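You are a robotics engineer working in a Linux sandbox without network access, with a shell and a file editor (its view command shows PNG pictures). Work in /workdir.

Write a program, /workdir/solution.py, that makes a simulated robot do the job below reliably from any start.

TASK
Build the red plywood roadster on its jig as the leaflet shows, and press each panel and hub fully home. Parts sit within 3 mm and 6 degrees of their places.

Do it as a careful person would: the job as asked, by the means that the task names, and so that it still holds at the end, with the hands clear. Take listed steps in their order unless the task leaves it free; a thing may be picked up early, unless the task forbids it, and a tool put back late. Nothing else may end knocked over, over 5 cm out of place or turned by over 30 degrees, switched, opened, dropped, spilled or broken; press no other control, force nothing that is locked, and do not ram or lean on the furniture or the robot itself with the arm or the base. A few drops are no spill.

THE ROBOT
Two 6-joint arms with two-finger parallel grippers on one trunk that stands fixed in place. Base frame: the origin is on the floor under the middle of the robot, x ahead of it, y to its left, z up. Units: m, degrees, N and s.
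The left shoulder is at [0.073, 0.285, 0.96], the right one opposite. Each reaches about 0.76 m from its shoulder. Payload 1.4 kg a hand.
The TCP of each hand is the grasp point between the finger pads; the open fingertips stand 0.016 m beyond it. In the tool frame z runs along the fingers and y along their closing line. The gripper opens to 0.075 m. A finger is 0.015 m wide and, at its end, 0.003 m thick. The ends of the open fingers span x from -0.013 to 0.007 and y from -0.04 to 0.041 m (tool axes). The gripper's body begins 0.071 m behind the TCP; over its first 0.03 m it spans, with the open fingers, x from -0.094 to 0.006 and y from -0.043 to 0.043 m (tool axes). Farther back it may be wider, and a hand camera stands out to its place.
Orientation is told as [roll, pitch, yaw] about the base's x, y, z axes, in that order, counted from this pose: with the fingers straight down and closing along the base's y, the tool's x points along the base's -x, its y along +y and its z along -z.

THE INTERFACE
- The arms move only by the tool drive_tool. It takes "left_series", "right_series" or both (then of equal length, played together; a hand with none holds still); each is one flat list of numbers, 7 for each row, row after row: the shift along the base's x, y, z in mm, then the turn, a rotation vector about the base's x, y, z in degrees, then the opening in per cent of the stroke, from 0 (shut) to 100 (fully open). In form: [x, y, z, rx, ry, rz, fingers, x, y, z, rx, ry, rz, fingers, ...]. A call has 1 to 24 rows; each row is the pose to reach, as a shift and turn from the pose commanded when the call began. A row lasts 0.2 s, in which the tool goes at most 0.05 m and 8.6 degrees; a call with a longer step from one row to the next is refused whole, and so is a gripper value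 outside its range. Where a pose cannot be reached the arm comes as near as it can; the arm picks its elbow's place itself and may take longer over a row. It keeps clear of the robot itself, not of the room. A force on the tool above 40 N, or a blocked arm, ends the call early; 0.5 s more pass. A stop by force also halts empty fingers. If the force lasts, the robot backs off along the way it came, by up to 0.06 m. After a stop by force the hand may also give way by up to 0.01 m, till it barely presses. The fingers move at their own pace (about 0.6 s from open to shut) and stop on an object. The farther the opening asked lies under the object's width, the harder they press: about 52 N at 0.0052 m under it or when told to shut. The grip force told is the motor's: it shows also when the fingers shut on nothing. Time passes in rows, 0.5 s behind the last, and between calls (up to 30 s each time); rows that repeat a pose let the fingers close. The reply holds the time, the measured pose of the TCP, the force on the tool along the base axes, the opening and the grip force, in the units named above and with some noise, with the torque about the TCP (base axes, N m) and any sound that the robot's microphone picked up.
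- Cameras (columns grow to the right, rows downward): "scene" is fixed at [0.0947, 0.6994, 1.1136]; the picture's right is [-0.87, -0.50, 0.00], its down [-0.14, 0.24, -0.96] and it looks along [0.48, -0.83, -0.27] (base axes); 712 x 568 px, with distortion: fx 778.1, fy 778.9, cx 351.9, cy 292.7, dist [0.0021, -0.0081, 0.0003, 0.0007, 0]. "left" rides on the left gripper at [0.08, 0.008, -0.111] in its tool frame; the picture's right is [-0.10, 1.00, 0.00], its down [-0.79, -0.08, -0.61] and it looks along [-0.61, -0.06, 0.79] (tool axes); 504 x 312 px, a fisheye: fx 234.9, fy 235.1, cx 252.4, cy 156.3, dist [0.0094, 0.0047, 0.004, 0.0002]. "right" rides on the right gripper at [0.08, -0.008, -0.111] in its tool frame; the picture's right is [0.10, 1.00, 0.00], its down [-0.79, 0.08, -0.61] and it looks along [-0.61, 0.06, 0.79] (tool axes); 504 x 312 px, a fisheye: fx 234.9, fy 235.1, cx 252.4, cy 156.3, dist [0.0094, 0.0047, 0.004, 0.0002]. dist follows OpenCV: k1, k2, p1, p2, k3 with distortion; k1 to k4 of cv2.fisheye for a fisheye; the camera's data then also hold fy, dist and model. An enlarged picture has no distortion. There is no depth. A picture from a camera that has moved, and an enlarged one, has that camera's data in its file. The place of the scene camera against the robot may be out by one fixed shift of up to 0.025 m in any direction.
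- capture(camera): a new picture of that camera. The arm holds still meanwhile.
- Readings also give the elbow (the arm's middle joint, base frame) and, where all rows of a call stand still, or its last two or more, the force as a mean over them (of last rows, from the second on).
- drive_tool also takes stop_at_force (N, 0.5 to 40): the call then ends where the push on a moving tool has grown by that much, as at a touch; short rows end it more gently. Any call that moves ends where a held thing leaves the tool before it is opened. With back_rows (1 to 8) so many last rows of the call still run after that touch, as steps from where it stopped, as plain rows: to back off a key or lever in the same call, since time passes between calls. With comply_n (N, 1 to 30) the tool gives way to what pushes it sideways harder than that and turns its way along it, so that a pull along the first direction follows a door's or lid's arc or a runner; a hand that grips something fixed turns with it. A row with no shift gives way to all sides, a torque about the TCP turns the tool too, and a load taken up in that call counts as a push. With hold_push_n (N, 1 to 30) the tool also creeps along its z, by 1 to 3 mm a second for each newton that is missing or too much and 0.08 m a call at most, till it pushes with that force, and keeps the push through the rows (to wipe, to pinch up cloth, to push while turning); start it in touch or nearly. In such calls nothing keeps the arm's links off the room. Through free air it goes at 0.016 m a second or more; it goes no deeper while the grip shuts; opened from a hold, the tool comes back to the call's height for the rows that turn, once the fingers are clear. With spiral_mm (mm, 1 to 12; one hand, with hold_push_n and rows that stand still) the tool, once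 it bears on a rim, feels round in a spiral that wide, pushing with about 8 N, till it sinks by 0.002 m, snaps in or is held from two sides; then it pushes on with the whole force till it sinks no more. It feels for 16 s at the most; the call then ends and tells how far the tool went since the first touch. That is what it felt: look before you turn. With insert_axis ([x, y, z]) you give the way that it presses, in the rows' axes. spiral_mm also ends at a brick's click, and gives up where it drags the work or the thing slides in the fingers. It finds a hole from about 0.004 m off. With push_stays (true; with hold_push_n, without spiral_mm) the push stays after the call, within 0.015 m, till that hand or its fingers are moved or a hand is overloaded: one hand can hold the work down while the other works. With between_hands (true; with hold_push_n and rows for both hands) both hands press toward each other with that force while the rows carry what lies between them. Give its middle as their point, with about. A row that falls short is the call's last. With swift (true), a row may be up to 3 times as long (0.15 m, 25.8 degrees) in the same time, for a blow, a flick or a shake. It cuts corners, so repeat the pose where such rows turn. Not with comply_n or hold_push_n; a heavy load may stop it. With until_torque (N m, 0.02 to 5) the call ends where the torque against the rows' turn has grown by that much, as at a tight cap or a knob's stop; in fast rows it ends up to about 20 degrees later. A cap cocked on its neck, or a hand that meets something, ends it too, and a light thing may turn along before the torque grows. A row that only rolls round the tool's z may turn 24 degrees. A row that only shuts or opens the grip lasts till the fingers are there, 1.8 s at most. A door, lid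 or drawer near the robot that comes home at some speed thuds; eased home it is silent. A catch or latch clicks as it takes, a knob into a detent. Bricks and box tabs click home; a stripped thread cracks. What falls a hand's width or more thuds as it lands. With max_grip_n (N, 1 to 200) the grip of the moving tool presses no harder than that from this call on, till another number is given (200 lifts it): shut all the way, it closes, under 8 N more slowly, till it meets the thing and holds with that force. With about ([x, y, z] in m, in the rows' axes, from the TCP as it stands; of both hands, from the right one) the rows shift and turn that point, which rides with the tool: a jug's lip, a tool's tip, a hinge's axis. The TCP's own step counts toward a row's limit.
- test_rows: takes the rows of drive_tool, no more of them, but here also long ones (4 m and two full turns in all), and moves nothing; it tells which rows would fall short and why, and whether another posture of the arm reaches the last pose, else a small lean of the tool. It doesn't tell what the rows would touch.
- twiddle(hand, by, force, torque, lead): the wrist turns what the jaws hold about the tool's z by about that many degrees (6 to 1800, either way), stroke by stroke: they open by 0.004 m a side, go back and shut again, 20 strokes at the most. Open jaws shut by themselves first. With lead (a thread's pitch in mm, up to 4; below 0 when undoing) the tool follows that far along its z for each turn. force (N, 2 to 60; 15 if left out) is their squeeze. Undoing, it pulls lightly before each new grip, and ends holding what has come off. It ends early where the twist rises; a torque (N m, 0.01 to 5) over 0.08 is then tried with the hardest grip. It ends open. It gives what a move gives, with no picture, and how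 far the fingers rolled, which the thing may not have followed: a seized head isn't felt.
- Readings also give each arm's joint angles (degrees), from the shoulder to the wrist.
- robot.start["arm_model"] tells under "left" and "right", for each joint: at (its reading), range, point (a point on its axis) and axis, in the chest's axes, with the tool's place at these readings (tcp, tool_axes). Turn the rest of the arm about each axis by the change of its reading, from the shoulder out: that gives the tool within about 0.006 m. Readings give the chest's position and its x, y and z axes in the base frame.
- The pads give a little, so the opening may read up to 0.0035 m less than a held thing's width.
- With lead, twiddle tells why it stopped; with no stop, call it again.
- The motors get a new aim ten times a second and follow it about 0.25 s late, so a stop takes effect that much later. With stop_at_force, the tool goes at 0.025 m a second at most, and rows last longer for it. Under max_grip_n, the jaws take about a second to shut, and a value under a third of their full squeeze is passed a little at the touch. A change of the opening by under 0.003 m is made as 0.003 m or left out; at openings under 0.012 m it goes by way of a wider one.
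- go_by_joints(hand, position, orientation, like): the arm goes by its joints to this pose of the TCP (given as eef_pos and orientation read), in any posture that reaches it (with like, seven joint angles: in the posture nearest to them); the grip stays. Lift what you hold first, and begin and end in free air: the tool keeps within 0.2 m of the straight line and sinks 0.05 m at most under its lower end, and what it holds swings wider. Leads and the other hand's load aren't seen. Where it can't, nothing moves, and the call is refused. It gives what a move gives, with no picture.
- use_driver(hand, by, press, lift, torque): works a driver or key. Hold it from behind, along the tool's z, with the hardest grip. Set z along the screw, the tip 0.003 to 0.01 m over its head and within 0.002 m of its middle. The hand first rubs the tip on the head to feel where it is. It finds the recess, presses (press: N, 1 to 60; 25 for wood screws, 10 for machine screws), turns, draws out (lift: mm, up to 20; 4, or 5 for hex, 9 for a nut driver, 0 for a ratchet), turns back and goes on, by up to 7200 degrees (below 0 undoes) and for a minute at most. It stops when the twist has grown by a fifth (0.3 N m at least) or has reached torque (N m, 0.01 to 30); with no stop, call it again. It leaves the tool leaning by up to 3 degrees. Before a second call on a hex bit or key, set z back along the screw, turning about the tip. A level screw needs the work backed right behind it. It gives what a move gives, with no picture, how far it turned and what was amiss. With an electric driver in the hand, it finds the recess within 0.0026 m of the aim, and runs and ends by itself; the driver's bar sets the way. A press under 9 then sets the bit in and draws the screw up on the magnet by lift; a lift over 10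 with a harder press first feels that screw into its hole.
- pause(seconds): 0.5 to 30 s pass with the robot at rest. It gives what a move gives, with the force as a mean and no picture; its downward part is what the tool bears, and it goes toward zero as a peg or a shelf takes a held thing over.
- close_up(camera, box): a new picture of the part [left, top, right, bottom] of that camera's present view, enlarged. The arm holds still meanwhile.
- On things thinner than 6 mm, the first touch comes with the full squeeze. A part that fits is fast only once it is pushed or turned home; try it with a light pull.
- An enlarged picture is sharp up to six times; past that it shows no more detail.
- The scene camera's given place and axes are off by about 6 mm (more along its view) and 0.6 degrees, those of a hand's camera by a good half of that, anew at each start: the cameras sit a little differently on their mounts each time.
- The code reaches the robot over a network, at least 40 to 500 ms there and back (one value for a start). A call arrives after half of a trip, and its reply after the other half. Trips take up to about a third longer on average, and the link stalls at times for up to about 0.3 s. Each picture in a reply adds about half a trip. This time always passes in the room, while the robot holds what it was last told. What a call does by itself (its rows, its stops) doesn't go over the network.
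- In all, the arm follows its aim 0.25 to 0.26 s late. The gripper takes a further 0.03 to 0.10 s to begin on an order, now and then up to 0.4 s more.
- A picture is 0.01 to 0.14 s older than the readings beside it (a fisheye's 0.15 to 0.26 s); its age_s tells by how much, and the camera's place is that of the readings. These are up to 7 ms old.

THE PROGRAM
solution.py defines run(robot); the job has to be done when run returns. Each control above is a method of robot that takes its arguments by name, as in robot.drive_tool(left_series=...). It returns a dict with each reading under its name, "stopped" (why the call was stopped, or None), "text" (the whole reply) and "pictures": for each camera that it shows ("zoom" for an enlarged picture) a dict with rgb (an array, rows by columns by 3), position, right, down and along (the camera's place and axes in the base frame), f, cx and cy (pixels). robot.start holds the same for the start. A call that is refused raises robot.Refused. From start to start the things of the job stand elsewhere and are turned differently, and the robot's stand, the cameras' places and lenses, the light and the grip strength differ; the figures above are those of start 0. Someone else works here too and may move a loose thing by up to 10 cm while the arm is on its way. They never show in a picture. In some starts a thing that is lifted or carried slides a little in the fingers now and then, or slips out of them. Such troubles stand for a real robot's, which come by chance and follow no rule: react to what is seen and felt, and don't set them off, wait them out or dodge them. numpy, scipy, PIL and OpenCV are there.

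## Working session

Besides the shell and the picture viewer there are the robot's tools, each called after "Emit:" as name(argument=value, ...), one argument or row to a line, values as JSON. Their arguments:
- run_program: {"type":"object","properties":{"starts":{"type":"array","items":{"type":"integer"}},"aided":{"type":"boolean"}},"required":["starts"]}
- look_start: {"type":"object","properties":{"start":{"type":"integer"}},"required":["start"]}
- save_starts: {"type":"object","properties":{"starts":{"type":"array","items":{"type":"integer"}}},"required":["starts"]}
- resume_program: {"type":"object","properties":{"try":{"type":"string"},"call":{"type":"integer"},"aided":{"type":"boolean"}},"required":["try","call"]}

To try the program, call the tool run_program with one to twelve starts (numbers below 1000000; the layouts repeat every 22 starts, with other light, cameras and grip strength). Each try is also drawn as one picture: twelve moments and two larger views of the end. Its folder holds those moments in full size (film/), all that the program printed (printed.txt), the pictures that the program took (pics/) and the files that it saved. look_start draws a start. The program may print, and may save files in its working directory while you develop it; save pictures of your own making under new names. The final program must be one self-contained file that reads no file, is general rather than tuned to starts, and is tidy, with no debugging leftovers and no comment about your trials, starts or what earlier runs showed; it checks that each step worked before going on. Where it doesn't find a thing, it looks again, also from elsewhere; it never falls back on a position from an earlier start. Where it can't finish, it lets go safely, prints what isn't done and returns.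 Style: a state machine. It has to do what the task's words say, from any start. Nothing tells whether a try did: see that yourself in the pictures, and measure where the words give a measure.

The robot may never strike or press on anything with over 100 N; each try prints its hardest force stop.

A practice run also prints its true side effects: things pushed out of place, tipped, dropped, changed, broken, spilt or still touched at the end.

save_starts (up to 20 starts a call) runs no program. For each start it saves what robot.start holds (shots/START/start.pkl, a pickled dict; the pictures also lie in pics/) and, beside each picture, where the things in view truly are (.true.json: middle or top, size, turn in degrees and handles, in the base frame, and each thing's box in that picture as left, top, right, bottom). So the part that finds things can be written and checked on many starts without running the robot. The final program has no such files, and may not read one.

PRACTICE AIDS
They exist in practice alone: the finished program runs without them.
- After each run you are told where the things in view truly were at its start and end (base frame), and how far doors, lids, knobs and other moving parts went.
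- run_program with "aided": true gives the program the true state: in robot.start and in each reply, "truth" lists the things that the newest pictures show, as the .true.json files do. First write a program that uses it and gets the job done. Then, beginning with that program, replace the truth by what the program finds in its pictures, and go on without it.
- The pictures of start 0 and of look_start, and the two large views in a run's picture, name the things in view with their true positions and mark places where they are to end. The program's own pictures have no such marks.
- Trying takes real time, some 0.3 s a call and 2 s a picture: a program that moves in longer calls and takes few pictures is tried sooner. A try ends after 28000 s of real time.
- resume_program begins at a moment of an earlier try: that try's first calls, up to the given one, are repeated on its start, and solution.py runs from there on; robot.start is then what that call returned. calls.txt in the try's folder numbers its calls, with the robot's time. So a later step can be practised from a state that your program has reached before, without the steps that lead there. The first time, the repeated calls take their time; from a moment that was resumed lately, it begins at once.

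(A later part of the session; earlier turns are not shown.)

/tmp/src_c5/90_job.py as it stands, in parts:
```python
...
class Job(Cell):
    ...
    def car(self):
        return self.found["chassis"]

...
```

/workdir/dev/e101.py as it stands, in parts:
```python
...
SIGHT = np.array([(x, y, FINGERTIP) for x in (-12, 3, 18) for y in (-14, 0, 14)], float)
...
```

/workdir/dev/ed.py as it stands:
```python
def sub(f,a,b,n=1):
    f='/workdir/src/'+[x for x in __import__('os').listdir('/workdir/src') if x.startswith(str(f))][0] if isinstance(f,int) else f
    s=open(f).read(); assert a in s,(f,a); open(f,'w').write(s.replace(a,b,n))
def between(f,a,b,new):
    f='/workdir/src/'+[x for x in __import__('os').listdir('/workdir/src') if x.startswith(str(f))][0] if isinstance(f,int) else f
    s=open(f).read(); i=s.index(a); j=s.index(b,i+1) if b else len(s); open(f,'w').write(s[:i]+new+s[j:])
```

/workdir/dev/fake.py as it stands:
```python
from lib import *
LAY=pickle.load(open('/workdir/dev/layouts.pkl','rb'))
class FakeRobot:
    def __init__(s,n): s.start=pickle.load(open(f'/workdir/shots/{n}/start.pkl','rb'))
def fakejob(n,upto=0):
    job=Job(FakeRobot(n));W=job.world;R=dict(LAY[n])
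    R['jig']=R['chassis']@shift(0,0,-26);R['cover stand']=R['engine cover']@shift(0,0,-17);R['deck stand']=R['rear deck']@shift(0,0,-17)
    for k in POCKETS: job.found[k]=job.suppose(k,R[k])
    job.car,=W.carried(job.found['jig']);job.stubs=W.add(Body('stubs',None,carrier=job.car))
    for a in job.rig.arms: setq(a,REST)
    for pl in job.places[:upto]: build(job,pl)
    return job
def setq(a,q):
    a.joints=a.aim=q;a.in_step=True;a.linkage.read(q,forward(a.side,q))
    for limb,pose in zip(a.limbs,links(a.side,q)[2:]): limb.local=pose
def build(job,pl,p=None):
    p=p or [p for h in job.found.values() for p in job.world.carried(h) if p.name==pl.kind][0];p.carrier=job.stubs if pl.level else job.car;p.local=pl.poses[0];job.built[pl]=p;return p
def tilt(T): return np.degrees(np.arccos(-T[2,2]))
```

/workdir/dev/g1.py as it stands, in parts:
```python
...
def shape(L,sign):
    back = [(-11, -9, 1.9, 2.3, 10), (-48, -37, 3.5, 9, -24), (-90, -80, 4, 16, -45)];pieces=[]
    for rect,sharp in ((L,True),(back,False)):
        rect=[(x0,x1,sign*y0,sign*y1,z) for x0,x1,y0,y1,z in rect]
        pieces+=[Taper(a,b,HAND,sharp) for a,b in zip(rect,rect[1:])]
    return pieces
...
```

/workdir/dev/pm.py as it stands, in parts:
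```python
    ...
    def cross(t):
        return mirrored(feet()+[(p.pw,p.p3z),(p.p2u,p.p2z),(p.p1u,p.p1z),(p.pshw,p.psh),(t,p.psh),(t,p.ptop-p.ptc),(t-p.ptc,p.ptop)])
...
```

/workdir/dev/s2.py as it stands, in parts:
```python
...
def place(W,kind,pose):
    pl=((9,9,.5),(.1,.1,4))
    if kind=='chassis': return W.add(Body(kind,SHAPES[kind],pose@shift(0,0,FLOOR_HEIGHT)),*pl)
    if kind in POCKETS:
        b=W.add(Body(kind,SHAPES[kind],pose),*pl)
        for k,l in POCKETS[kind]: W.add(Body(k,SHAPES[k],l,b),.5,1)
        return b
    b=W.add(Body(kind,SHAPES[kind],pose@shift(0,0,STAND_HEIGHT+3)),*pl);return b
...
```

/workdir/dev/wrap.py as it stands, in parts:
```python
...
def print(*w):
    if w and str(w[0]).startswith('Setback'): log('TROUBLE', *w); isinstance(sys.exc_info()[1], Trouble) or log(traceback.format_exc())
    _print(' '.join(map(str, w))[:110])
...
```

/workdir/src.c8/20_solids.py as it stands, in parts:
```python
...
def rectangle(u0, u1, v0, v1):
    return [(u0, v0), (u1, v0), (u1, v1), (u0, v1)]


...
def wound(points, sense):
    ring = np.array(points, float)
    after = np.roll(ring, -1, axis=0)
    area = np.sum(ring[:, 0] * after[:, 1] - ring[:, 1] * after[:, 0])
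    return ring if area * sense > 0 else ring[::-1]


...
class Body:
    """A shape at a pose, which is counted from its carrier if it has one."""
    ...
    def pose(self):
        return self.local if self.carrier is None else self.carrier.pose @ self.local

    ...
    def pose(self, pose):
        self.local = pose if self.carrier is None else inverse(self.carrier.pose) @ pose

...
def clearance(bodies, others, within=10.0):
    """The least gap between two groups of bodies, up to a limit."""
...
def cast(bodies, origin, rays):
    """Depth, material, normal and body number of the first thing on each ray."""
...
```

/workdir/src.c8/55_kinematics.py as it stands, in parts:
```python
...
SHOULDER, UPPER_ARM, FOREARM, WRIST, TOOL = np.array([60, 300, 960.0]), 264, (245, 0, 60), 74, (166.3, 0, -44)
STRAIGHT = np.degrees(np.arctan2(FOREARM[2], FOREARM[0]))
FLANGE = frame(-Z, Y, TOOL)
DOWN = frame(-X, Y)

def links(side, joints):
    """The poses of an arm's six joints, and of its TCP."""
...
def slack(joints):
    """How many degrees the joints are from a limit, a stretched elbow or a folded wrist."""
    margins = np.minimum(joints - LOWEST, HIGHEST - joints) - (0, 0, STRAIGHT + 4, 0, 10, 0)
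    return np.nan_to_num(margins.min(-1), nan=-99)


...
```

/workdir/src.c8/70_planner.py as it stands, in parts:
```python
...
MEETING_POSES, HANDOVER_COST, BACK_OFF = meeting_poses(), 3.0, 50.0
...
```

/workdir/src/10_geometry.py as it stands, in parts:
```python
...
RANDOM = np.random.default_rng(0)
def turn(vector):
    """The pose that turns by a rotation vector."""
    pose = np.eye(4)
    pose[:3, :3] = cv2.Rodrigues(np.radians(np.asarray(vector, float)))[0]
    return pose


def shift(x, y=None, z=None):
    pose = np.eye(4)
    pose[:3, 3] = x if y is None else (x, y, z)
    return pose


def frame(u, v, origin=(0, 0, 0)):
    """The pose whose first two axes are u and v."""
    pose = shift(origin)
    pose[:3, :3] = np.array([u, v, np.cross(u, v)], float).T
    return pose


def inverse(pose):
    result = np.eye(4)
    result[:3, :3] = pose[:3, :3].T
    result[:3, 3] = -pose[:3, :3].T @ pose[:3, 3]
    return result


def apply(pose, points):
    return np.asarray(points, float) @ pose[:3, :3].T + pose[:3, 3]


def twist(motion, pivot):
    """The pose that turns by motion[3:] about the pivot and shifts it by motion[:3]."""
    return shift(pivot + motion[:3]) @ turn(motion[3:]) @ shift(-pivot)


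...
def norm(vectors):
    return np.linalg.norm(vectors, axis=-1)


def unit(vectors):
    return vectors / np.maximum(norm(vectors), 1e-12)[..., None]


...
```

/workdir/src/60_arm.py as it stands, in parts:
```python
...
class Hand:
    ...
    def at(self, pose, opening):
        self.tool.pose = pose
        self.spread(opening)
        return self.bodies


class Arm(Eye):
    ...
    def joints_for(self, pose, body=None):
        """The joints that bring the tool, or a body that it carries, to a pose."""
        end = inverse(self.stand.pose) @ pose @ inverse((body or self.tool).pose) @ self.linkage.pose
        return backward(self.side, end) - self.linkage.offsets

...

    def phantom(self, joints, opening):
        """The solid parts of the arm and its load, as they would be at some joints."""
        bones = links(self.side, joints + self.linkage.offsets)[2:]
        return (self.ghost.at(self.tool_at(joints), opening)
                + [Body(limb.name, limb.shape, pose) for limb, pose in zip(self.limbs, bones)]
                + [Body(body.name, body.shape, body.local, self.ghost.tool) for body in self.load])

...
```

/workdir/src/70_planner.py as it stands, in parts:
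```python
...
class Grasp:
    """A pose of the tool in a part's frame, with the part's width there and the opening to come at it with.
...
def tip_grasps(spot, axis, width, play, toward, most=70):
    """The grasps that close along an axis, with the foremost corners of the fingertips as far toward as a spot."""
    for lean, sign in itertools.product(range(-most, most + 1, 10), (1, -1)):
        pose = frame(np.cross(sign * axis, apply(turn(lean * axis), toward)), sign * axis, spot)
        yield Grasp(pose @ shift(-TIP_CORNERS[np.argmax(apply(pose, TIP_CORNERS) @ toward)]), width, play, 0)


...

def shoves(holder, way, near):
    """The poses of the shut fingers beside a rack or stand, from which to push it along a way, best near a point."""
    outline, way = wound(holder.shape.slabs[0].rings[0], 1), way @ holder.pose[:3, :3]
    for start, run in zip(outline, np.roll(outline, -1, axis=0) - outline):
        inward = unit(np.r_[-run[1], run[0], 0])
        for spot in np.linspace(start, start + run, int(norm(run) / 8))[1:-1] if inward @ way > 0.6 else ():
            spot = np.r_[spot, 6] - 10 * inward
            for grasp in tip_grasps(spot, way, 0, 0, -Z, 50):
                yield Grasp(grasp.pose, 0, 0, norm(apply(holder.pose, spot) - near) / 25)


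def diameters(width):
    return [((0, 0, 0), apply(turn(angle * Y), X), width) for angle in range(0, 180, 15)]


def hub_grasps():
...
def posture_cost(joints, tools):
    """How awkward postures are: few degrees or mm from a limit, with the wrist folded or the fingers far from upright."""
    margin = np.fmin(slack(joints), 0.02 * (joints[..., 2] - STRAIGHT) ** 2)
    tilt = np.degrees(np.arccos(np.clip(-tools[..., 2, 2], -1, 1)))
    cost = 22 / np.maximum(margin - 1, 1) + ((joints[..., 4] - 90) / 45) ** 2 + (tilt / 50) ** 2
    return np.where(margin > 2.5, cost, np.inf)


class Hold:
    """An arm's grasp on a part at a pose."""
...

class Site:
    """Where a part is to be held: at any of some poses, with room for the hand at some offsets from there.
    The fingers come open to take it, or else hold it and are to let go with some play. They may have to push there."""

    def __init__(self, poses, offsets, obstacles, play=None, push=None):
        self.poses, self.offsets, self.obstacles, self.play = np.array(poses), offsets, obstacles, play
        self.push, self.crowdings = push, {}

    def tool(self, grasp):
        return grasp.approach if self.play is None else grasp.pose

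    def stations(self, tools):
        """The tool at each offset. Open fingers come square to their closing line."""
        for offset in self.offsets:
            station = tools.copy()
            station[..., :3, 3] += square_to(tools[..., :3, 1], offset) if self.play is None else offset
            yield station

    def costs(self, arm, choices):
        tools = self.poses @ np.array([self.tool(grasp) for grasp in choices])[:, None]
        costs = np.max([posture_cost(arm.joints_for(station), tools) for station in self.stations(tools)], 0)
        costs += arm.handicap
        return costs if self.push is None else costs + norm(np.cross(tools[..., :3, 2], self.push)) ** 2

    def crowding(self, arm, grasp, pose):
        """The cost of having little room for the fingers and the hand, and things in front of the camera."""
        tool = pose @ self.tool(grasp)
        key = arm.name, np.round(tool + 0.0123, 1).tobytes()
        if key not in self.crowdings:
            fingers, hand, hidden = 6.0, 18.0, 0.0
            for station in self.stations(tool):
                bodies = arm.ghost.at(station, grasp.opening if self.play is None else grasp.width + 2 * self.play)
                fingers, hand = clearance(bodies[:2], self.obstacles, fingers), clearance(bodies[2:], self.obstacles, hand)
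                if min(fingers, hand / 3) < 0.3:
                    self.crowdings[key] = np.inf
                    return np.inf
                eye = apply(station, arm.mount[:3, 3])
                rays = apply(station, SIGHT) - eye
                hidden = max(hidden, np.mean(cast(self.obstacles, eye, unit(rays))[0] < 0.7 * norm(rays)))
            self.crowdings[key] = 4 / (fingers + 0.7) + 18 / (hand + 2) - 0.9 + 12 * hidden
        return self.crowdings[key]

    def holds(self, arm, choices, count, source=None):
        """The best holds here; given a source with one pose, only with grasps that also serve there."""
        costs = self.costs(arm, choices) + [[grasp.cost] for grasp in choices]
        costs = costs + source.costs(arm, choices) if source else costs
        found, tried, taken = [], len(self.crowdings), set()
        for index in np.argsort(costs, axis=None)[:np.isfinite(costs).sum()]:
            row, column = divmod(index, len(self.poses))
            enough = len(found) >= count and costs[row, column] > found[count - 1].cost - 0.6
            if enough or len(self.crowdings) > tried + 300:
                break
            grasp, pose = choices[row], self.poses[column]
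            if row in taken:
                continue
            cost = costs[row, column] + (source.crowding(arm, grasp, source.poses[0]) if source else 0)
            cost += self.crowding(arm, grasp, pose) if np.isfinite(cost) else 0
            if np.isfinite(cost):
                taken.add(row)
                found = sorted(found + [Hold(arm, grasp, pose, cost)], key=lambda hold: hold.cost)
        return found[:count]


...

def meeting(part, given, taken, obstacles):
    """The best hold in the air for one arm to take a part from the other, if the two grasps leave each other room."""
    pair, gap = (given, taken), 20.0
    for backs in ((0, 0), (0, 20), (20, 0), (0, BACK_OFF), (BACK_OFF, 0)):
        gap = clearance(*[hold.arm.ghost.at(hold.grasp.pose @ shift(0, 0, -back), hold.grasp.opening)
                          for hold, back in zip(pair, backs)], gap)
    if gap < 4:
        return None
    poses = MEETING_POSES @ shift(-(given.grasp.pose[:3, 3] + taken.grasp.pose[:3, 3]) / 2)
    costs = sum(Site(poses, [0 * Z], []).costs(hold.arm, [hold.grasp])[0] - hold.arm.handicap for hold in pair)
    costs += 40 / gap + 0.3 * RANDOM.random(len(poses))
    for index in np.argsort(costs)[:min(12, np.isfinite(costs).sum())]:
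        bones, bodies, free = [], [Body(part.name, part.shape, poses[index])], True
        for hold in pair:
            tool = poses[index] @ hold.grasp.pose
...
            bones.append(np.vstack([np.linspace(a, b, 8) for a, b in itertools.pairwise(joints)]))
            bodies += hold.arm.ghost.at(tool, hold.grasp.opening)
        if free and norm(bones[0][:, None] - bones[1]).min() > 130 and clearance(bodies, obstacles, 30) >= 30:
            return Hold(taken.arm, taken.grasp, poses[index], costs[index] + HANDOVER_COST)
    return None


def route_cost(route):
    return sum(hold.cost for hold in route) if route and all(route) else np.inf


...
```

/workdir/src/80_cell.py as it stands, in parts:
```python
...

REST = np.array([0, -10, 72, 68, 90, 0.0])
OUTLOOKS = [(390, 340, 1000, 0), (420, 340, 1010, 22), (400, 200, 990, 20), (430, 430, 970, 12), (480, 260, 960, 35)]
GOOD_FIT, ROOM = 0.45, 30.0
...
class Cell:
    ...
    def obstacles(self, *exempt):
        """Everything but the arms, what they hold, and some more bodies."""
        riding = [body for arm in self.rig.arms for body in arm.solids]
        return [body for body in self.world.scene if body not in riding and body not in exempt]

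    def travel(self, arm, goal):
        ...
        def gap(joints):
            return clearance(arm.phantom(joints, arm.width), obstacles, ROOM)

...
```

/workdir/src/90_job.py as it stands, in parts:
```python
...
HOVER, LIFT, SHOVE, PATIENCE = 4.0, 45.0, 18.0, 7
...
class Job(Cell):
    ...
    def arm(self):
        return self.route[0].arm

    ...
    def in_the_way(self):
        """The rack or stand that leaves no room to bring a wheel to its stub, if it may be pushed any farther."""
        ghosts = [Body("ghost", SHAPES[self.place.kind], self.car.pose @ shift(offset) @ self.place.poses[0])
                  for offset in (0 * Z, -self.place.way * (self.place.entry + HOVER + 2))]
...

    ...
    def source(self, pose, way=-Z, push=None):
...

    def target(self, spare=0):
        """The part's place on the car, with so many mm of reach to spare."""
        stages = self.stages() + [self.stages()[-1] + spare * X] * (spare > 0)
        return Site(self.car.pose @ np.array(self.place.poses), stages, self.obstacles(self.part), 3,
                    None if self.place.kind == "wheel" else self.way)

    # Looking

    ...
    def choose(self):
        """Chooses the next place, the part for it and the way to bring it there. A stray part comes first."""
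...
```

```bash
cd /workdir/dev; cat > e103.py <<'E'
from ed import *
sub(70,'''    outline, way = wound(holder.shape.slabs[0].rings[0], 1), way @ holder.pose[:3, :3]
''','''    outline, way = np.array(rectangle(-1, 1, -1, 1)) * holder.shape.extent[:2], way @ holder.pose[:3, :3]
''')
E
python3 e103.py; grep -n "^def rectangle" -A2 ../src/*.py; grep -n "extent" ../src/20_solids.py; cat > t10.py <<'E'
from fake import *
def perturb(job,n):
    if not os.environ.get('PERT'): return
    r=np.random.default_rng(n+int(os.environ['PERT']))
    for a in job.rig.arms:
        a.linkage.offsets=r.normal(0,(.7,.7,.7,1.4,1.4,1.4));a.stand.local=shift(r.normal(0,(4,3,2)))@twist(np.r_[0,0,0,r.normal(0,.4,3)],SHOULDER*(1,a.side,1));setq(a,REST)
def parts(site,arm,g,pose):
    tool=pose@site.tool(g);f,h,hid,m=6,18,0,99;who=''
    for st in site.stations(tool):
        b=arm.ghost.at(st,g.opening if site.play is None else g.width+2*site.play)
        f=clearance(b[:2],site.obstacles,f);h=clearance(b[2:],site.obstacles,h)
        eye=apply(st,arm.mount[:3,3]);rays=apply(st,SIGHT)-eye;d,_,_,o=cast(site.obstacles,eye,unit(rays));k=d<.7*norm(rays)
        hid=max(hid,k.mean());who=site.obstacles[o[k][0]].name if k.any() else who
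        q=arm.joints_for(st);m=min(m,slack(q),.02*(q[2]-STRAIGHT)**2)
    return 'f%.1f h%.1f hid%.2f%s marg%.1f tilt%.0f q%s'%(f,h,hid,who,m,tilt(tool),q.round())
if __name__=='__main__':
  for a in sys.argv[1:]:
    n,k=map(int,a.split(':'));job=fakejob(n,k);perturb(job,n);job.shoved=list(job.found.values())*2
    job.choose();r=job.route
    print(n,job.place.name,[h.arm.name[0] for h in r],round(route_cost(r),1),'grasp cost',round(r[-1].grasp.cost,1))
    print('   src',parts(job.source(job.part.pose),r[0].arm,r[0].grasp,job.part.pose));print('   tgt',parts(job.target(),r[-1].arm,r[-1].grasp,r[-1].pose))
E
PERT=1 python3 t10.py 12:4 15:6 9:6 18:4 18:6 2:6 2:7 2:10 0:13 19:13
```

```text
../src/20_solids.py:18:def rectangle(u0, u1, v0, v1):
../src/20_solids.py-19-    return [(u0, v0), (u1, v0), (u1, v1), (u0, v1)]
../src/20_solids.py-20-
172:        self.radius, self.extent = norm(self.points - self.middle).max() + 1, self.points.max(0) - self.middle
214:        local = local[(np.abs(local - self.shape.middle) < self.shape.extent + within).all(1)]
12 tailboard ['l', 'l'] 23.0 grasp cost 0.0
   src f6.0 h18.0 hid0.00 marg2.9 tilt40 q[ 11.  -7. 149.  -0.  98.  11.]
   tgt f6.0 h18.0 hid0.00 marg3.6 tilt40 q[ 32.  67.  27.  51. 109.  26.]
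15 rear deck ['r', 'r'] 26.7 grasp cost 7.5
   src f5.1 h10.3 hid0.00 marg32.6 tilt55 q[  5.  43.  96.   2.  45. -43.]
   tgt f4.3 h6.1 hid0.67wall marg10.3 tilt55 q[ 44.  68.  36.  28. 125.  29.]
9 rear deck ['r', 'r'] 22.7 grasp cost 5.5
   src f6.0 h10.3 hid0.00 marg41.4 tilt55 q[  5.  37. 116. -26.  89.   3.]
   tgt f4.3 h6.1 hid0.67wall marg14.4 tilt55 q[ 45.  67.  41.  29. 125.  32.]
18 tailboard ['l', 'l'] 18.4 grasp cost 0.0
   src f6.0 h18.0 hid0.00 marg10.1 tilt55 q[  8.   9. 145. -29.  94.   5.]
   tgt f6.0 h4.3 hid0.67wall marg17.0 tilt55 q[ 33.  62.  43.  24. 115.  22.]
18 rear deck ['r', 'r'] 16.0 grasp cost 4.5
   src f6.0 h18.0 hid0.00 marg5.1 tilt50 q[ 1. 78. 30. 20. 93.  2.]
   tgt f4.8 h7.7 hid0.00 marg25.9 tilt50 q[ 33.  60.  50.  22. 117.  24.]
2 rear deck ['r', 'l', 'r', 'l', 'l'] 46.0 grasp cost 0.0
   src f6.0 h10.3 hid0.00 marg14.1 tilt55 q[ 13.  75.  40.  17. 119.  22.]
   tgt f6.0 h18.0 hid0.00 marg16.8 tilt40 q[ 20.  62.  43.  38. 103.  17.]
2 engine cover ['r', 'r'] 13.4 grasp cost 5.5
   src f6.0 h8.3 hid0.00 marg17.6 tilt50 q[ 28.  71.  43.  28. 126.  36.]
   tgt f5.4 h18.0 hid0.00 marg39.8 tilt50 q[ 53.  50.  70.  26. 128.  40.]
2 rear right wheel ['l', 'l'] 16.2 grasp cost 0.8
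   src f6.0 h2.2 hid0.00 marg25.5 tilt45 q[ 33.  61.  49.  44.  51. -51.]
   tgt f1.8 h1.7 hid0.11windscreen marg20.8 tilt45 q[ 28.  62.  46.  32. 111.  22.]
0 rear left hub ['r', 'r'] 17.7 grasp cost 2.1
   src f1.0 h18.0 hid0.00 marg37.9 tilt5 q[-0. 34. 99. 50. 90. -1.]
   tgt f2.5 h9.2 hid0.56windscreen marg34.0 tilt50 q[ 45.  64.  55.  22. 127. -55.]
19 rear left hub ['r', 'r'] 18.0 grasp cost 2.1
   src f1.0 h18.0 hid0.00 marg22.8 tilt5 q[ 1. 52. 70. 65. 90. -1.]
   tgt f2.5 h9.2 hid0.56windscreen marg36.0 tilt50 q[ 38.  66.  56.  20. 121. -63.]
```

```bash
cd /workdir/dev; cat > e104.py <<'E'
from ed import *
between(70,'class Site:','    def tool(self','''class Site:
    """Where a part is to be held: at any of some poses, with room for the hand at some offsets from there.
    The fingers come open to take it, or else hold it and are to let go with some play. They may have to push there.
    It has a cost if the camera's view is barred at the first two offsets."""

    def __init__(self, poses, offsets, obstacles, play=None, push=None, blindness=4):
        self.poses, self.offsets, self.obstacles, self.play = np.array(poses), offsets, obstacles, play
        self.push, self.blindness, self.crowdings = push, blindness, {}

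''')
between(70,'    def crowding(self','    def holds(self','''    def crowding(self, arm, grasp, tool):
        """The cost of having little room for the fingers and the hand, and things in front of the camera."""
        fingers, hand, hidden = 6.0, 18.0, []
        for station in self.stations(tool):
            bodies = arm.ghost.at(station, grasp.opening if self.play is None else grasp.width + 2 * self.play)
            fingers, hand = clearance(bodies[:2], self.obstacles, fingers), clearance(bodies[2:], self.obstacles, hand)
            if min(fingers, hand / 3) < 0.3:
                return np.inf
            eye = apply(station, arm.mount[:3, 3])
            rays = apply(station, SIGHT) - eye
            hidden.append(np.mean(cast(self.obstacles, eye, unit(rays))[0] < 0.7 * norm(rays)))
        return 4 / (fingers + 0.7) + 18 / (hand + 2) - 0.9 + self.blindness * max(hidden[:2])

    def known_crowding(self, arm, grasp, pose):
        tool = pose @ self.tool(grasp)
        key = arm.name, np.round(tool + 0.0123, 1).tobytes()
        if key not in self.crowdings:
            self.crowdings[key] = self.crowding(arm, grasp, tool)
        return self.crowdings[key]

''')
sub(70,'source.crowding(arm','source.known_crowding(arm')
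sub(70,'cost += self.crowding(arm','cost += self.known_crowding(arm')
sub(90,'''None if self.place.kind == "wheel" else self.way)

    # Looking''','''None if self.place.kind == "wheel" else self.way, 30 if self.place.level else 3)

    # Looking''')
E
python3 e104.py; PERT=1 python3 t10.py 12:4 15:6 9:6 18:4 18:6 2:6 2:7 2:10 0:13 19:13 6:13 7:13
```

```text
12 tailboard ['l', 'l'] 23.0 grasp cost 0.0
   src f6.0 h18.0 hid0.00 marg2.9 tilt40 q[ 11.  -7. 149.  -0.  98.  11.]
   tgt f6.0 h18.0 hid0.00 marg3.6 tilt40 q[ 32.  67.  27.  51. 109.  26.]
15 rear deck ['r', 'r'] 20.7 grasp cost 7.5
   src f5.1 h10.3 hid0.00 marg32.6 tilt55 q[  5.  43.  96.   2.  45. -43.]
   tgt f4.3 h6.1 hid0.67wall marg10.3 tilt55 q[ 44.  68.  36.  28. 125.  29.]
9 rear deck ['r', 'r'] 16.7 grasp cost 5.5
   src f6.0 h10.3 hid0.00 marg41.4 tilt55 q[  5.  37. 116. -26.  89.   3.]
   tgt f4.3 h6.1 hid0.67wall marg14.4 tilt55 q[ 45.  67.  41.  29. 125.  32.]
18 tailboard ['l', 'l'] 12.4 grasp cost 0.0
   src f6.0 h18.0 hid0.00 marg10.1 tilt55 q[  8.   9. 145. -29.  94.   5.]
   tgt f6.0 h4.3 hid0.67wall marg17.0 tilt55 q[ 33.  62.  43.  24. 115.  22.]
18 rear deck ['r', 'r'] 11.9 grasp cost 0.0
   src f6.0 h10.5 hid0.00 marg7.5 tilt55 q[  3.  78.  33.  12. 101.   7.]
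   tgt f4.9 h11.9 hid0.67wall marg33.1 tilt55 q[ 33.  60.  54.  13. 119.  21.]
2 rear deck ['r', 'l', 'r', 'l', 'l'] 46.3 grasp cost 0.0
   src f6.0 h10.3 hid0.00 marg14.1 tilt55 q[ 13.  75.  40.  17. 119.  22.]
   tgt f6.0 h18.0 hid0.00 marg16.8 tilt40 q[ 20.  62.  43.  38. 103.  17.]
2 engine cover ['r', 'r'] 13.4 grasp cost 5.5
   src f6.0 h8.3 hid0.00 marg17.6 tilt50 q[ 28.  71.  43.  28. 126.  36.]
   tgt f5.4 h18.0 hid0.00 marg39.8 tilt50 q[ 53.  50.  70.  26. 128.  40.]
2 rear right wheel ['l', 'l'] 18.2 grasp cost 0.8
   src f6.0 h2.2 hid0.00 marg25.5 tilt45 q[ 33.  61.  49.  44.  51. -51.]
   tgt f1.8 h1.7 hid0.11windscreen marg20.8 tilt45 q[ 28.  62.  46.  32. 111.  22.]
0 rear left hub ['l', 'l'] 18.1 grasp cost 3.0
   src f1.0 h18.0 hid0.00 marg4.1 tilt20 q[  67.   70.   37.   67.  106. -114.]
   tgt f2.5 h18.0 hid0.00 marg10.3 tilt44 q[ 22.  42.  96.  -1.  84. 106.]
19 rear left hub ['r', 'l', 'l'] 24.2 grasp cost 0
   src f6.0 h18.0 hid0.00 marg36.0 tilt10 q[ 12.  38.  95.  52.  99. -80.]
   tgt f2.5 h18.0 hid0.00 marg40.1 tilt56 q[ 23.  59.  62.   9.  53. -64.]
6 rear left hub ['l', 'l'] 22.6 grasp cost 3.0
   src f1.0 h18.0 hid0.00 marg2.8 tilt20 q[  62.   68.   41.   63.  108. -115.]
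   tgt f2.5 h18.0 hid0.00 marg12.2 tilt32 q[ 14.  56.  62.  34.  78. 104.]
7 rear left hub ['r', 'l', 'l'] 23.9 grasp cost 0
   src f6.0 h18.0 hid0.00 marg41.3 tilt10 q[ 15.  31. 103.  47.  99. -76.]
   tgt f2.5 h18.0 hid0.00 marg37.9 tilt56 q[ 14.  54.  75.  10.  50. -73.]
```

```bash
cd /workdir; dev/sum.sh runs/037_start24 runs/037_start9 | cut -c1-120; cd dev; cat > e105.py <<'E'
from ed import *
sub(70,'22 / np.maximum(margin - 1, 1)','22 / np.maximum(margin - 2, 0.5)')
E
python3 e105.py; python3 t10.py 2:6; PERT=2 python3 t10.py 2:6;  PERT=3 python3 t10.py 2:6; PERT=4 python3 t10.py 2:6
```

```text
## runs/037_start24
   42 left side 20.30 lrr =>[-0.2 -0.1 1.2 -0.3 0.5 -0. ] [again l] 14* =>[ 0. 0. 0. 0.1 0. -0. ]
  179 right side 19.60 lrr =>[-0.1 -0.1 1.1 -0.3 0.7 -0. ] [again l] 14* =>[ 0. -0. 0. 0. 0. -0.]
  314 rear wall 3.90 ll~ 14* =>[-0. 0. -0. -0. 0. 0.1]
  390 front wall 2.90 ll 14* =>[ 0. -0. -0. -0. 0. 0.]
  451 tailboard 5.70 ll. 20* =>[ 0. 0. -0. -0. -0. -0.1]
  532 radiator 2.80 ll 14* =>[ 0. -0. 0. -0. -0. 0.]
  583 rear deck 46.80 rlrll 14* =>[-0. -0. 0.1 -0. 0. 0. ]
  737 engine cover 12.20 ll
      !! 739 TROUBLE Setback in pick: the left arm cannot reach that far

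  753 engine cover 10.70 ll
      !! 757 TROUBLE Setback in pick: the left arm cannot reach that far
## runs/037_start9
   34 left side 20.80 lrr =>[-0.1 0. 1.3 -0.1 0.6 0. ] [again l]. 20* =>[0. 0. 0. 0. 0. 0.]
  166 right side 21.90 lrr =>[ 0. -0.2 1.3 0. 0.8 -0.1] [again l] 14* =>[-0. -0. -0. -0. 0. 0.1]
  285 rear wall 3.20 ll~~. 20* =>[-0. -0. 0. -0. 0. -0.]
  354 front wall 2.70 ll. 20* =>[ 0. 0. -0. -0. -0. -0.2]
  415 tailboard 4.50 ll~ 14* =>[ 0. -0. 0. -0. -0. -0.1]
  486 radiator 2.60 ll 14* =>[ 0. 0. 0. 0. -0.1 -0.1]
  547 rear deck 11.40 rr 14* =>[ 0. -0. 0.1 -0. -0. -0. ]
  612 engine cover 11.40 ll
      !! 616 TROUBLE Setback in pick: the left arm cannot reach that far

  630 engine cover 11.70 ll
      !! 634 TROUBLE Setback in pick: the left arm cannot reach that far
2 rear deck ['r', 'l', 'r', 'l', 'l'] 47.8 grasp cost 0.0
   src f6.0 h10.3 hid0.00 marg9.4 tilt55 q[ 13.  76.  35.  18. 119.  22.]
   tgt f6.0 h18.0 hid0.00 marg24.9 tilt40 q[ 22.  58.  49.  34. 104.  17.]
2 rear deck ['r', 'l', 'r', 'l', 'l'] 48.2 grasp cost 0.0
   src f6.0 h10.3 hid0.00 marg8.1 tilt55 q[ 13.  77.  34.  17. 122.  21.]
   tgt f5.3 h18.0 hid0.00 marg39.0 tilt45 q[ 23.  54.  59.  22. 108.  16.]
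2 rear deck ['r', 'l', 'r', 'l', 'l'] 50.1 grasp cost 0.0
   src f6.0 h10.3 hid0.00 marg18.1 tilt55 q[ 13.  71.  44.  14. 112.  17.]
   tgt f6.0 h18.0 hid0.00 marg24.3 tilt40 q[ 21.  59.  49.  34. 102.  16.]
2 rear deck ['r', 'l', 'r', 'l', 'l'] 48.3 grasp cost 0.0
   src f6.0 h10.3 hid0.00 marg10.5 tilt55 q[ 13.  75.  37.  16. 117.  20.]
   tgt f6.0 h18.0 hid0.00 marg28.3 tilt40 q[ 21.  57.  51.  34. 103.  15.]
```

```bash
cd /workdir/dev; (PERT=1 python3 sim.py 12 15 18 8 2 1 3 4 6 7 10 > /tmp/s1.txt 2>&1 &) ; PERT=1 timeout 570 python3 sim.py 9 14 5 0 19 11 13 16 17 20 21 > /tmp/s2.txt 2>&1; sleep 5; cat /tmp/s1.txt /tmp/s2.txt | grep -v "roadster is built\|^ *[0-9]*s$" | sed "s/.*choose | == //; s/'left'/l/g; s/'right'/r/g; s/, //g" | awk '/^layout/{printf "\n%s",$0;next}{printf " | %s",$0}' | sed 's/  */ /g' | cut -c1-700
```

```text
layout 12 [508. 1.] | right side 12.4 [ll] | tailboard 31.5 [rlrr] | Setback in make_room: the side rack is in the way and out of reach | Setback in make_room: the side rack is in the way and out of reach | rear left hub 25.0 [rll] | rear right hub 11.9 [rr] | rear right hub 9.9 [rr] | front left hub 16.3 [rr] | front left hub 13.7 [rr] | front right hub 15.8 [rr] | front right hub 13.2 [rr]
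layout 15 [508. 100.] | left side 21.1 [lrr] | right side 21.1 [lrr] | rear deck 21.0 [rr] | Setback in make_room: the panel rack is in the way and out of reach | Setback in make_room: the panel rack is in the way and out of reach | rear left hub 14.2 [ll] | rear left hub 12.2 [ll] | rear right hub 15.7 [rr] | rear right hub 13.7 [rr] | front left hub 22.8 [ll] | front right hub 23.3 [rll]
layout 18 [558. -1.] | left side 18.5 [lrr] | right side 20.2 [lrr] | tailboard 12.7 [ll] | rear deck 12.2 [rr] | Setback in make_room: the side rack is in the way and out of reach | Setback in make_room: the side rack is in the way and out of reach | rear left wheel 11.2 [ll] | rear left hub 24.9 [rll] | rear right hub 13.3 [rr] | rear right hub 11.3 [rr] | front left hub 22.7 [rr] | front left hub 19.8 [rr] | front right hub 13.6 [rr]
layout 8 [ 508. -100.] | Setback in make_room: the side rack is in the way and out of reach | Setback in make_room: the side rack is in the way and out of reach | front right wheel make_room | == shove wheel rack right 4.312487208919982 | rear left hub 15.4 [rr] | rear left hub 11.6 [rr]
layout 2 [558. 100.] | left side 21.0 [lrr] | right side 20.0 [lrr] | rear deck 46.5 [rlrll] | engine cover 13.5 [rr] | rear right wheel 16.5 [ll] | front left wheel 9.3 [rr] | rear left hub 23.8 [rll] | rear right hub 17.2 [rr] | rear right hub 15.2 [rr] | front left hub 25.5 [rll] | front right hub 23.5 [rll]
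layout 1 [508. 100.] | left side 20.3 [lrr] | left side hand_over | travel right 12.4 0.0 | Setback in hand_over: the left arm finds no free way | Setback in offer: the left arm finds no free way | Setback in offer: the left arm finds no free way | Setback in recover: the right arm finds no free way | Setback in offer: the left arm finds no free way | Setback in offer: the left arm finds no free way | Setback in recover: the right arm finds no free way | Setback in offer: the left arm finds no free way | Setback in give_up: the right arm finds no free way | Setback in finish: the left arm finds no free way | Not done: left sideright siderear wallfront walltailboardradiatorrear deckengine cov
layout 3 [ 458. -101.] | rear left hub 10.4 [rr]
layout 4 [509. 98.] | right side 13.8 [ll] | rear deck 13.8 [rr] | rear left hub 25.6 [rll] | rear right hub 20.5 [rr] | rear right hub 18.5 [rr] | front left hub 25.7 [rll] | front right hub 23.3 [rll]
layout 6 [558. -1.]
layout 9 [509. 99.] | left side 21.2 [lrr] | right side 21.5 [lrr] | rear deck 16.8 [rr] | engine cover 12.8 [rr] | rear right wheel make_room | == shove cover stand left 9.995174054401788 | rear left hub 12.0 [ll] | rear left hub 10.0 [ll] | rear right hub 21.3 [ll] | rear right hub 19.1 [ll] | front left hub 26.9 [rll] | front right hub 23.2 [lrr]
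layout 14 [508. 48.] | right side 17.7 [lrr] | right side hand_over | travel left 0.0 1.3 | front right wheel make_room | == shove wheel rack left 4.165411948572057 | rear left hub 11.2 [ll] | rear left hub 9.2 [ll] | rear right hub 12.0 [rr] | rear right hub 10.0 [rr] | front left hub 10.1 [ll] | front right hub 16.0 [rr] | front right hub 14.0 [rr]
layout 5 [508. -99.] | Setback in make_room: the side rack is in the way and out of reach | Setback in make_room: the side rack is in the way and out of reach | front right wheel make_room | == shove wheel rack right 4.208008293534134 | rear left hub 10.0 [rr]
layout 0 [508. -51.] | rear left hub 21.9 [ll] | rear left hub 19.9 [ll] | rear right hub 9.6 [rr] | front left hub 9.3 [rr]
layout 19 [ 558. -101.] | left side 25.2 [lrr] | right side 36.3 [lrll] | engine cover 10.9 [rr] | rear left wheel 10.1 [rr] | rear left hub 24.5 [rll] | rear right hub 13.6 [rr] | rear right hub 11.6 [rr] | front left hub 10.3 [rr] | front right hub 9.3 [rr]
layout 11 [458. -50.] | right side 13.4 [ll] | rear left hub 15.6 [rr] | rear left hub 11.4 [rr]
layout 13 [508. 100.] | left side 22.3 [lrr] | right side 24.9 [lrr] | rear deck 38.3 [rlrr] | engine cover 13.6 [ll] | rear left hub 16.0 [ll] | rear left hub 14.0 [ll] | rear right hub 18.7 [rr] | rear right hub 16.7 [rr] | front left hub 19.0 [ll] | front right hub 22.7 [lrr]
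layout 16 [508. -99.] | left side 17.3 [lrr] | right side 24.6 [lrr] | rear left hub 13.5 [rr] | rear left hub 11.2 [rr] | rear right hub 9.1 [rr]
layout 17 [458. 48.]
```

```bash
cd /workdir/dev; pkill -f sim.py; cat > a9.py <<'E'
from t10 import *
for n,k in ((12,9),(15,11)):
    job=fakejob(n,k);job.choose();holder=job.in_the_way()
    ch=list(shoves(holder,-job.way,apply(job.car.pose,job.place.poses[0][:3,3])))
    site=Site([holder.pose],[0*Z,20*Z,LIFT*Z],job.obstacles(),0)
    print(n,len(ch),holder.shape.extent)
    for arm in job.rig.arms:
        c=site.costs(arm,ch)[:,0]+[g.cost for g in ch]
        for i in np.argsort(c)[:3]:
            t=holder.pose@ch[i].pose
            print(arm.name,c[i].round(1),apply(inverse(job.car.pose)@t,(0,0,16)).round(),parts(site,arm,ch[i],holder.pose),[(o.name) for o in site.obstacles if clearance(arm.ghost.at(t,0),[o])<1])
E
python3 a9.py; V=1 PERT=1 timeout 100 python3 sim.py 1 2>&1 | head -20 | cut -c1-150
```

```text
12 132 [ 35. 130.   9.]
left 2.2 [ 64.  50. -17.] f-2.5 h4.7 hid0.00 marg40.4 tilt30 q[ 29.  58.  60.  35. 105.  25.] ['chassis', 'rear deck', 'side', 'wall']
left 2.3 [ 74.  50. -17.] f-2.8 h-0.3 hid0.00 marg34.0 tilt30 q[ 28.  60.  55.  37. 104.  25.] ['chassis', 'rear deck', 'side', 'wall']
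left 2.4 [ 74.  50. -16.] f-2.3 h1.9 hid0.00 marg55.4 tilt40 q[ 30.  52.  75.  16. 109.  24.] ['chassis', 'rear deck', 'side', 'wall']
right 3.1 [ 75.  50. -16.] f-2.3 h-5.7 hid1.00windscreen marg41.8 tilt50 q[ 41.  62.  62.  14. 121.  28.] ['jig', 'chassis', 'rear deck', 'side', 'wall', 'windscreen']
right 3.2 [ 65.  50. -16.] f-0.3 h-5.5 hid0.89windscreen marg45.6 tilt50 q[ 41.  60.  65.  12. 121.  29.] ['jig', 'chassis', 'engine cover', 'side', 'radiator', 'wall', 'windscreen']
right 3.2 [ 54.  50. -16.] f-4.5 h-5.3 hid0.44windscreen marg27.7 tilt40 q[ 40.  64.  51.  31. 115.  33.] ['side', 'radiator', 'wall', 'windscreen']
15 242 [ 52.   105.     8.85]
left 1.7 [-67.  52. -19.] f-2.7 h-14.1 hid0.00 marg49.2 tilt10 q[21. 38. 93. 39. 94. 20.] ['chassis', 'engine cover', 'side', 'wall', 'windscreen']
left 1.7 [-58.  52. -19.] f-2.9 h-15.3 hid0.00 marg48.1 tilt10 q[20. 39. 91. 40. 94. 20.] ['chassis', 'side', 'wall', 'windscreen']
left 1.7 [-76.  52. -19.] f-2.2 h-12.6 hid0.00 marg50.3 tilt10 q[21. 36. 96. 38. 94. 21.] ['chassis', 'side', 'wall', 'windscreen']
right 3.3 [-77.  52. -16.] f-2.5 h2.3 hid0.00 marg26.8 tilt40 q[ 58.  64.  50.  41. 124.  50.] ['chassis', 'side', 'radiator']
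right 3.4 [-86.  52. -16.] f-2.1 h7.9 hid0.00 marg31.0 tilt40 q[ 58.  63.  53.  40. 124.  51.] ['side', 'radiator']
right 3.4 [-68.  52. -16.] f-2.6 h-3.3 hid0.11radiator marg22.5 tilt40 q[ 57.  66.  47.  42. 123.  50.] ['chassis', 'engine cover', 'side', 'radiator']
layout 1 [508. 100.]
    left side choose | == left side 20.1 ['left', 'right', 'right']
    left side pick |   travel left 0.0 26.7
    left side pick | == width 50.0 50.6 [-0.01 -0.01  0.    0.02  0.08 -0.  ]
    left side carry | held off plan by [ 0.   -0.01  0.   -0.08  0.   -0.  ]
    left side carry | ['left', 'right', 'right'] 15.22529479520599
    left side hand_over |   travel left 0.0 30.0
    left side hand_over |   travel right 0.0 8.8
    left side hand_over | == width 60.0 60.6 [-0.01 -0.04 -0.    0.15 -0.1   0.11]
    left side hand_over |   travel left 5.7 0.0
    left side carry | held off plan by [-0.   -0.04 -0.01  0.2  -0.   -0.  ]
    left side carry | ['right', 'right'] 2.9481371936503145
    left side offer |   travel right 0.0 30.0
    left side insert |   gate 20 [ 0. -0. 16. -0. -0.  0.] [-0.2 -0.6 -0.2]
    left side insert |   gate 11 [ 0. -0.  7. -0. -0. -0.] [-0.2 -0.6 -0.2]
    left side insert |   gate end [ 0.  0.  0.  0. -0. -0.] [-0.2 -0.6 -0.2]
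    left side check | == final left side True False [0. 0. 1. 0. 0. 0.]
    left side regrasp | == again left 1.4154481771264238
    left side regrasp |   travel right 0.0 21.0
    left side regrasp |   travel left 0.0 19.6
```

```bash
cd /workdir/dev; cat > e106.py <<'E'
from ed import *
between(70,'def shoves(','def diameters','''def shoves(holder, way, near):
    """The poses of the shut fingers beside a rack or stand, from which to push it along a way, best near a point."""
    outline, way = np.array(rectangle(-1, 1, -1, 1)) * holder.shape.extent[:2], way @ holder.pose[:3, :3]
    for start, run, lean in itertools.product(*[[0]] * 0, *[[0]] * 0) if 0 else ():
        pass
    for start, run in zip(outline, np.roll(outline, -1, axis=0) - outline):
        inward = unit(np.r_[-run[1], run[0], 0])
        spots = np.linspace(start, start + run, int(norm(run) / 10))[1:-1] if inward @ way > 0.6 else ()
        for spot, lean in itertools.product(spots, (0, 12, 24)):
            spot, over = np.r_[spot, 6] - (9 + lean / 5) * inward, turn(lean * np.cross(Z, way))
            for grasp in tip_grasps(spot, apply(over, way), 0, 0, apply(over, -Z), 50):
                yield Grasp(grasp.pose, 0, 0, norm(apply(holder.pose, spot) - near) / 25 + lean / 20)


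''')
sub(70,'''    for start, run, lean in itertools.product(*[[0]] * 0, *[[0]] * 0) if 0 else ():
        pass
''','')
sub(80,'REST = np.array([0, -10, 72, 68, 90, 0.0])\n','')
sub(55,'DOWN = frame(-X, Y)','DOWN, REST = frame(-X, Y), np.array([0, -10, 72, 68, 90, 0.0])')
between(70,'def meeting(part','def route_cost','''def parting(part, pair):
    """The least gap to the other arm and the part, as either arm comes to a meeting from its rest or goes back."""
    gap = 20.0
    for hold, other in (pair, pair[::-1]):
        still = other.arm.phantom(other.arm.joints_for(part.pose @ other.grasp.pose), other.grasp.opening, [])
        start = hold.arm.joints_for(part.pose @ hold.grasp.pose @ shift(0, 0, -BACK_OFF))
        for share in np.linspace(0, 0.8, 8) ** 2:
            moving = hold.arm.phantom(start + share * (REST - start), hold.grasp.opening, [])
            gap = clearance(moving, still + [part], gap)
    return max(gap, 0)


def meeting(part, given, taken, obstacles):
    """The best hold in the air for one arm to take a part from the other, if the two grasps leave each other room."""
    pair, gap, best = (given, taken), 20.0, None
    for backs in ((0, 0), (0, 20), (20, 0), (0, BACK_OFF), (BACK_OFF, 0)):
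        gap = clearance(*[hold.arm.ghost.at(hold.grasp.pose @ shift(0, 0, -back), hold.grasp.opening)
                          for hold, back in zip(pair, backs)], gap)
    if gap < 4:
        return None
    poses = MEETING_POSES @ shift(-(given.grasp.pose[:3, 3] + taken.grasp.pose[:3, 3]) / 2)
    costs = sum(Site(poses, [0 * Z], []).costs(hold.arm, [hold.grasp])[0] - hold.arm.handicap for hold in pair)
    costs += HANDOVER_COST + 40 / gap + 0.3 * RANDOM.random(len(poses))
    for index in np.argsort(costs)[:min(12, np.isfinite(costs).sum())]:
        if best and best.cost < costs[index] + 1:
            break
        bones, bodies, free = [], [Body(part.name, part.shape, poses[index])], True
        for hold in pair:
            tool = poses[index] @ hold.grasp.pose
            free &= slack(hold.arm.joints_for(tool @ shift(0, 0, -BACK_OFF))) > 5
            joints = links(hold.arm.side, hold.arm.joints_for(tool))[2:5, :3, 3]
            bones.append(np.vstack([np.linspace(a, b, 8) for a, b in itertools.pairwise(joints)]))
            bodies += hold.arm.ghost.at(tool, hold.grasp.opening)
        if free and norm(bones[0][:, None] - bones[1]).min() > 130 and clearance(bodies, obstacles, 30) >= 30:
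            cost = costs[index] + 100 / (parting(bodies[0], pair) + 5) - 4
            best = best if best and best.cost < cost else Hold(taken.arm, taken.grasp, poses[index], cost)
    return best


''')
sub(60,'''    def phantom(self, joints, opening):
        """The solid parts of the arm and its load, as they would be at some joints."""''','''    def phantom(self, joints, opening, load):
        """The solid parts of the arm and a load, as they would be at some joints."""''')
sub(60,'self.ghost.tool) for body in self.load])','self.ghost.tool) for body in load])')
sub(80,'arm.phantom(joints, arm.width)','arm.phantom(joints, arm.width, arm.load)')
E
python3 e106.py; python3 a9.py; time PERT=1 python3 t10.py 1:0 1:1 2:6 19:13 12:4
```

```text
12 330 [ 35. 130.   9.]
left 2.2 [ 69.  51. -17.] f-2.5 h2.1 hid0.00 marg38.2 tilt30 q[ 28.  59.  58.  36. 104.  25.] ['chassis', 'rear deck', 'side', 'wall']
left 2.3 [ 58.  51. -17.] f-1.7 h1.9 hid0.00 marg43.8 tilt30 q[ 29.  56.  64.  33. 105.  25.] ['chassis', 'side', 'wall']
left 2.4 [ 69.  51. -16.] f-1.9 h-2.4 hid0.00 marg57.4 tilt40 q[ 30.  51.  77.  15. 109.  24.] ['chassis', 'rear deck', 'side', 'wall', 'windscreen']
right 3.2 [ 70.  51. -16.] f-2.8 h-4.6 hid1.00windscreen marg43.3 tilt50 q[ 41.  61.  63.  13. 121.  29.] ['chassis', 'side', 'radiator', 'wall', 'windscreen']
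right 3.2 [ 82.  51. -16.] f-2.4 h-6.1 hid0.33windscreen marg38.7 tilt50 q[ 40.  63.  58.  15. 120.  28.] ['chassis', 'rear deck', 'side', 'wall', 'windscreen']
right 3.3 [ 57.  51. -16.] f-3.5 h-4.4 hid0.33windscreen marg24.5 tilt40 q[ 40.  65.  49.  32. 115.  32.] ['side', 'radiator', 'wall', 'windscreen']
15 528 [ 52.   105.     8.85]
left 1.7 [-64.  53. -19.] f-2.7 h-14.3 hid0.00 marg48.9 tilt10 q[21. 38. 93. 39. 94. 20.] ['chassis', 'side', 'wall', 'windscreen']
left 1.7 [-76.  53. -19.] f-1.8 h-12.6 hid0.00 marg50.3 tilt10 q[21. 36. 96. 38. 94. 21.] ['chassis', 'side', 'wall', 'windscreen']
left 1.8 [-53.  53. -19.] f-0.9 h-16.3 hid0.00 marg47.4 tilt10 q[20. 40. 89. 41. 94. 20.] ['chassis', 'side', 'wall', 'windscreen']
right 3.4 [-77.  53. -16.] f-2.5 h2.3 hid0.00 marg25.9 tilt40 q[ 58.  64.  50.  42. 124.  50.] ['chassis', 'side', 'radiator']
right 3.4 [-89.  52. -16.] f-0.5 h9.7 hid0.00 marg31.5 tilt40 q[ 59.  62.  53.  41. 124.  52.] ['side', 'radiator']
right 3.5 [-65.  53. -16.] f-1.9 h-5.1 hid0.11radiator marg20.1 tilt40 q[ 57.  67.  45.  43. 123.  49.] ['chassis', 'engine cover', 'side', 'radiator']
1 left side ['l', 'r', 'r'] 23.1 grasp cost 2.1
   src f6.0 h18.0 hid0.00 marg28.9 tilt25 q[ 3. 59. 52. 48. 95. 12.]
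   tgt f6.0 h18.0 hid0.00 marg36.4 tilt50 q[ 60.  51.  68.  29. 132.  48.]
1 right side ['l', 'r', 'r'] 25.6 grasp cost 2.1
   src f6.0 h7.8 hid0.00 marg64.7 tilt55 q[  4.  47.  90.  -8. 102.   8.]
   tgt f6.0 h18.0 hid0.00 marg47.0 tilt40 q[ 53.  42.  81.  30. 121.  46.]
2 rear deck ['r', 'l', 'r', 'l', 'l'] 48.5 grasp cost 0.0
   src f6.0 h10.3 hid0.00 marg14.1 tilt55 q[ 13.  75.  40.  17. 119.  22.]
   tgt f5.3 h18.0 hid0.00 marg37.3 tilt45 q[ 20.  56.  57.  25. 105.  16.]
19 rear left hub ['r', 'l', 'l'] 24.3 grasp cost 0
   src f6.0 h18.0 hid0.00 marg36.0 tilt10 q[ 12.  38.  95.  52.  99. -80.]
   tgt f2.5 h18.0 hid0.00 marg40.1 tilt56 q[ 23.  59.  62.   9.  53. -64.]
12 tailboard ['r', 'l', 'r', 'r'] 31.6 grasp cost 0.0
   src f6.0 h18.0 hid0.00 marg19.7 tilt45 q[ 56.  63.  45.  32.  66. -25.]
   tgt f6.0 h18.0 hid0.33wall marg22.8 tilt45 q[ 34.  56.  47.  36. 115.  27.]
real	0m25.421s
user	0m25.478s
sys	0m0.136s
```

```bash
cd /workdir/dev; cat > a9.py <<'E'
from t10 import *
for n,k in ((12,9),(15,11),(18,9),(8,9),(5,9),(9,10),(14,12),(8,12)):
    job=fakejob(n,k);job.choose();holder=job.in_the_way()
    ch=list(shoves(holder,-job.way,apply(job.car.pose,job.place.poses[0][:3,3])))
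    site=Site([holder.pose],[0*Z,20*Z,LIFT*Z],job.obstacles(),0)
    for arm in job.rig.arms:
        for h in site.holds(arm,ch,1):
            t=holder.pose@h.grasp.pose
            print(n,holder.name,arm.name,round(h.cost,1),apply(inverse(job.car.pose)@t,(0,0,16)).round(),t[:3,2].round(1),parts(site,arm,h.grasp,holder.pose))
E
python3 a9.py
```

```text
12 side rack left 6.0 [ 46.  49. -18.] [ 0.3 -0.2 -0.9] f0.8 h12.9 hid0.00 marg40.0 tilt23 q[24. 58. 60. 39. 89. 27.]
15 panel rack left 4.4 [-99.  50. -18.] [ 0.3 -0.2 -0.9] f3.5 h14.7 hid0.00 marg34.0 tilt23 q[ 19.  23. 121.  13.  86.  22.]
15 panel rack right 6.7 [-99.  51. -16.] [ 0.8 -0.1 -0.6] f3.8 h18.0 hid0.00 marg20.3 tilt51 q[ 64.  68.  46.  47. 139.  50.]
18 side rack left 9.1 [ 59.  51. -17.] [ 0.6 -0.3 -0.7] f0.8 h2.9 hid0.00 marg58.7 tilt46 q[21. 53. 78.  2. 87. 31.]
8 side rack left 8.5 [102.  55. -17.] [ 0.5 -0.4 -0.8] f1.9 h8.9 hid0.22chassis marg13.2 tilt38 q[29. 71. 39. 32. 87. 37.]
8 side rack right 9.8 [ 54.  52. -17.] [ 0.6 -0.3 -0.7] f2.3 h2.0 hid0.00 marg37.7 tilt46 q[ 38.  62.  58.  35. 130.  19.]
5 side rack left 6.9 [ 96.  65. -17.] [ 0.5 -0.4 -0.8] f0.9 h16.2 hid0.00 marg24.1 tilt38 q[28. 66. 48. 27. 87. 36.]
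5 side rack right 7.8 [ 95.  67. -17.] [ 0.6 -0.2 -0.7] f1.1 h6.4 hid0.00 marg22.2 tilt41 q[ 34.  67.  47.  35. 120.  20.]
9 cover stand left 9.2 [122. -75. -16.] [ 0.8  0.1 -0.6] f1.4 h4.0 hid0.00 marg34.1 tilt51 q[ 34.  66.  55.  17. 123.  15.]
9 cover stand right 6.6 [110. -68. -17.] [ 0.6  0.3 -0.7] f1.6 h13.4 hid0.00 marg42.3 tilt46 q[29. 62. 62. 10. 93. 37.]
14 wheel rack left 4.4 [-110.  -77.  -17.] [ 0.5  0.  -0.9] f4.1 h17.0 hid0.00 marg54.9 tilt30 q[ 49.  39.  93.  26. 113.  45.]
14 wheel rack right 4.1 [-78. -68. -18.] [ 0.3  0.2 -0.9] f3.0 h12.5 hid0.00 marg57.0 tilt23 q[35. 37. 98. 22. 93. 37.]
8 wheel rack left 5.0 [-102.  -63.  -16.] [ 0.6  0.  -0.8] f3.5 h18.0 hid0.00 marg27.9 tilt40 q[ 61.  64.  51.  43. 125.  54.]
8 wheel rack right 4.3 [-90. -62. -18.] [ 0.3  0.2 -0.9] f3.6 h13.9 hid0.00 marg35.5 tilt23 q[ 17.  24. 119.  14.  85.  20.]
```

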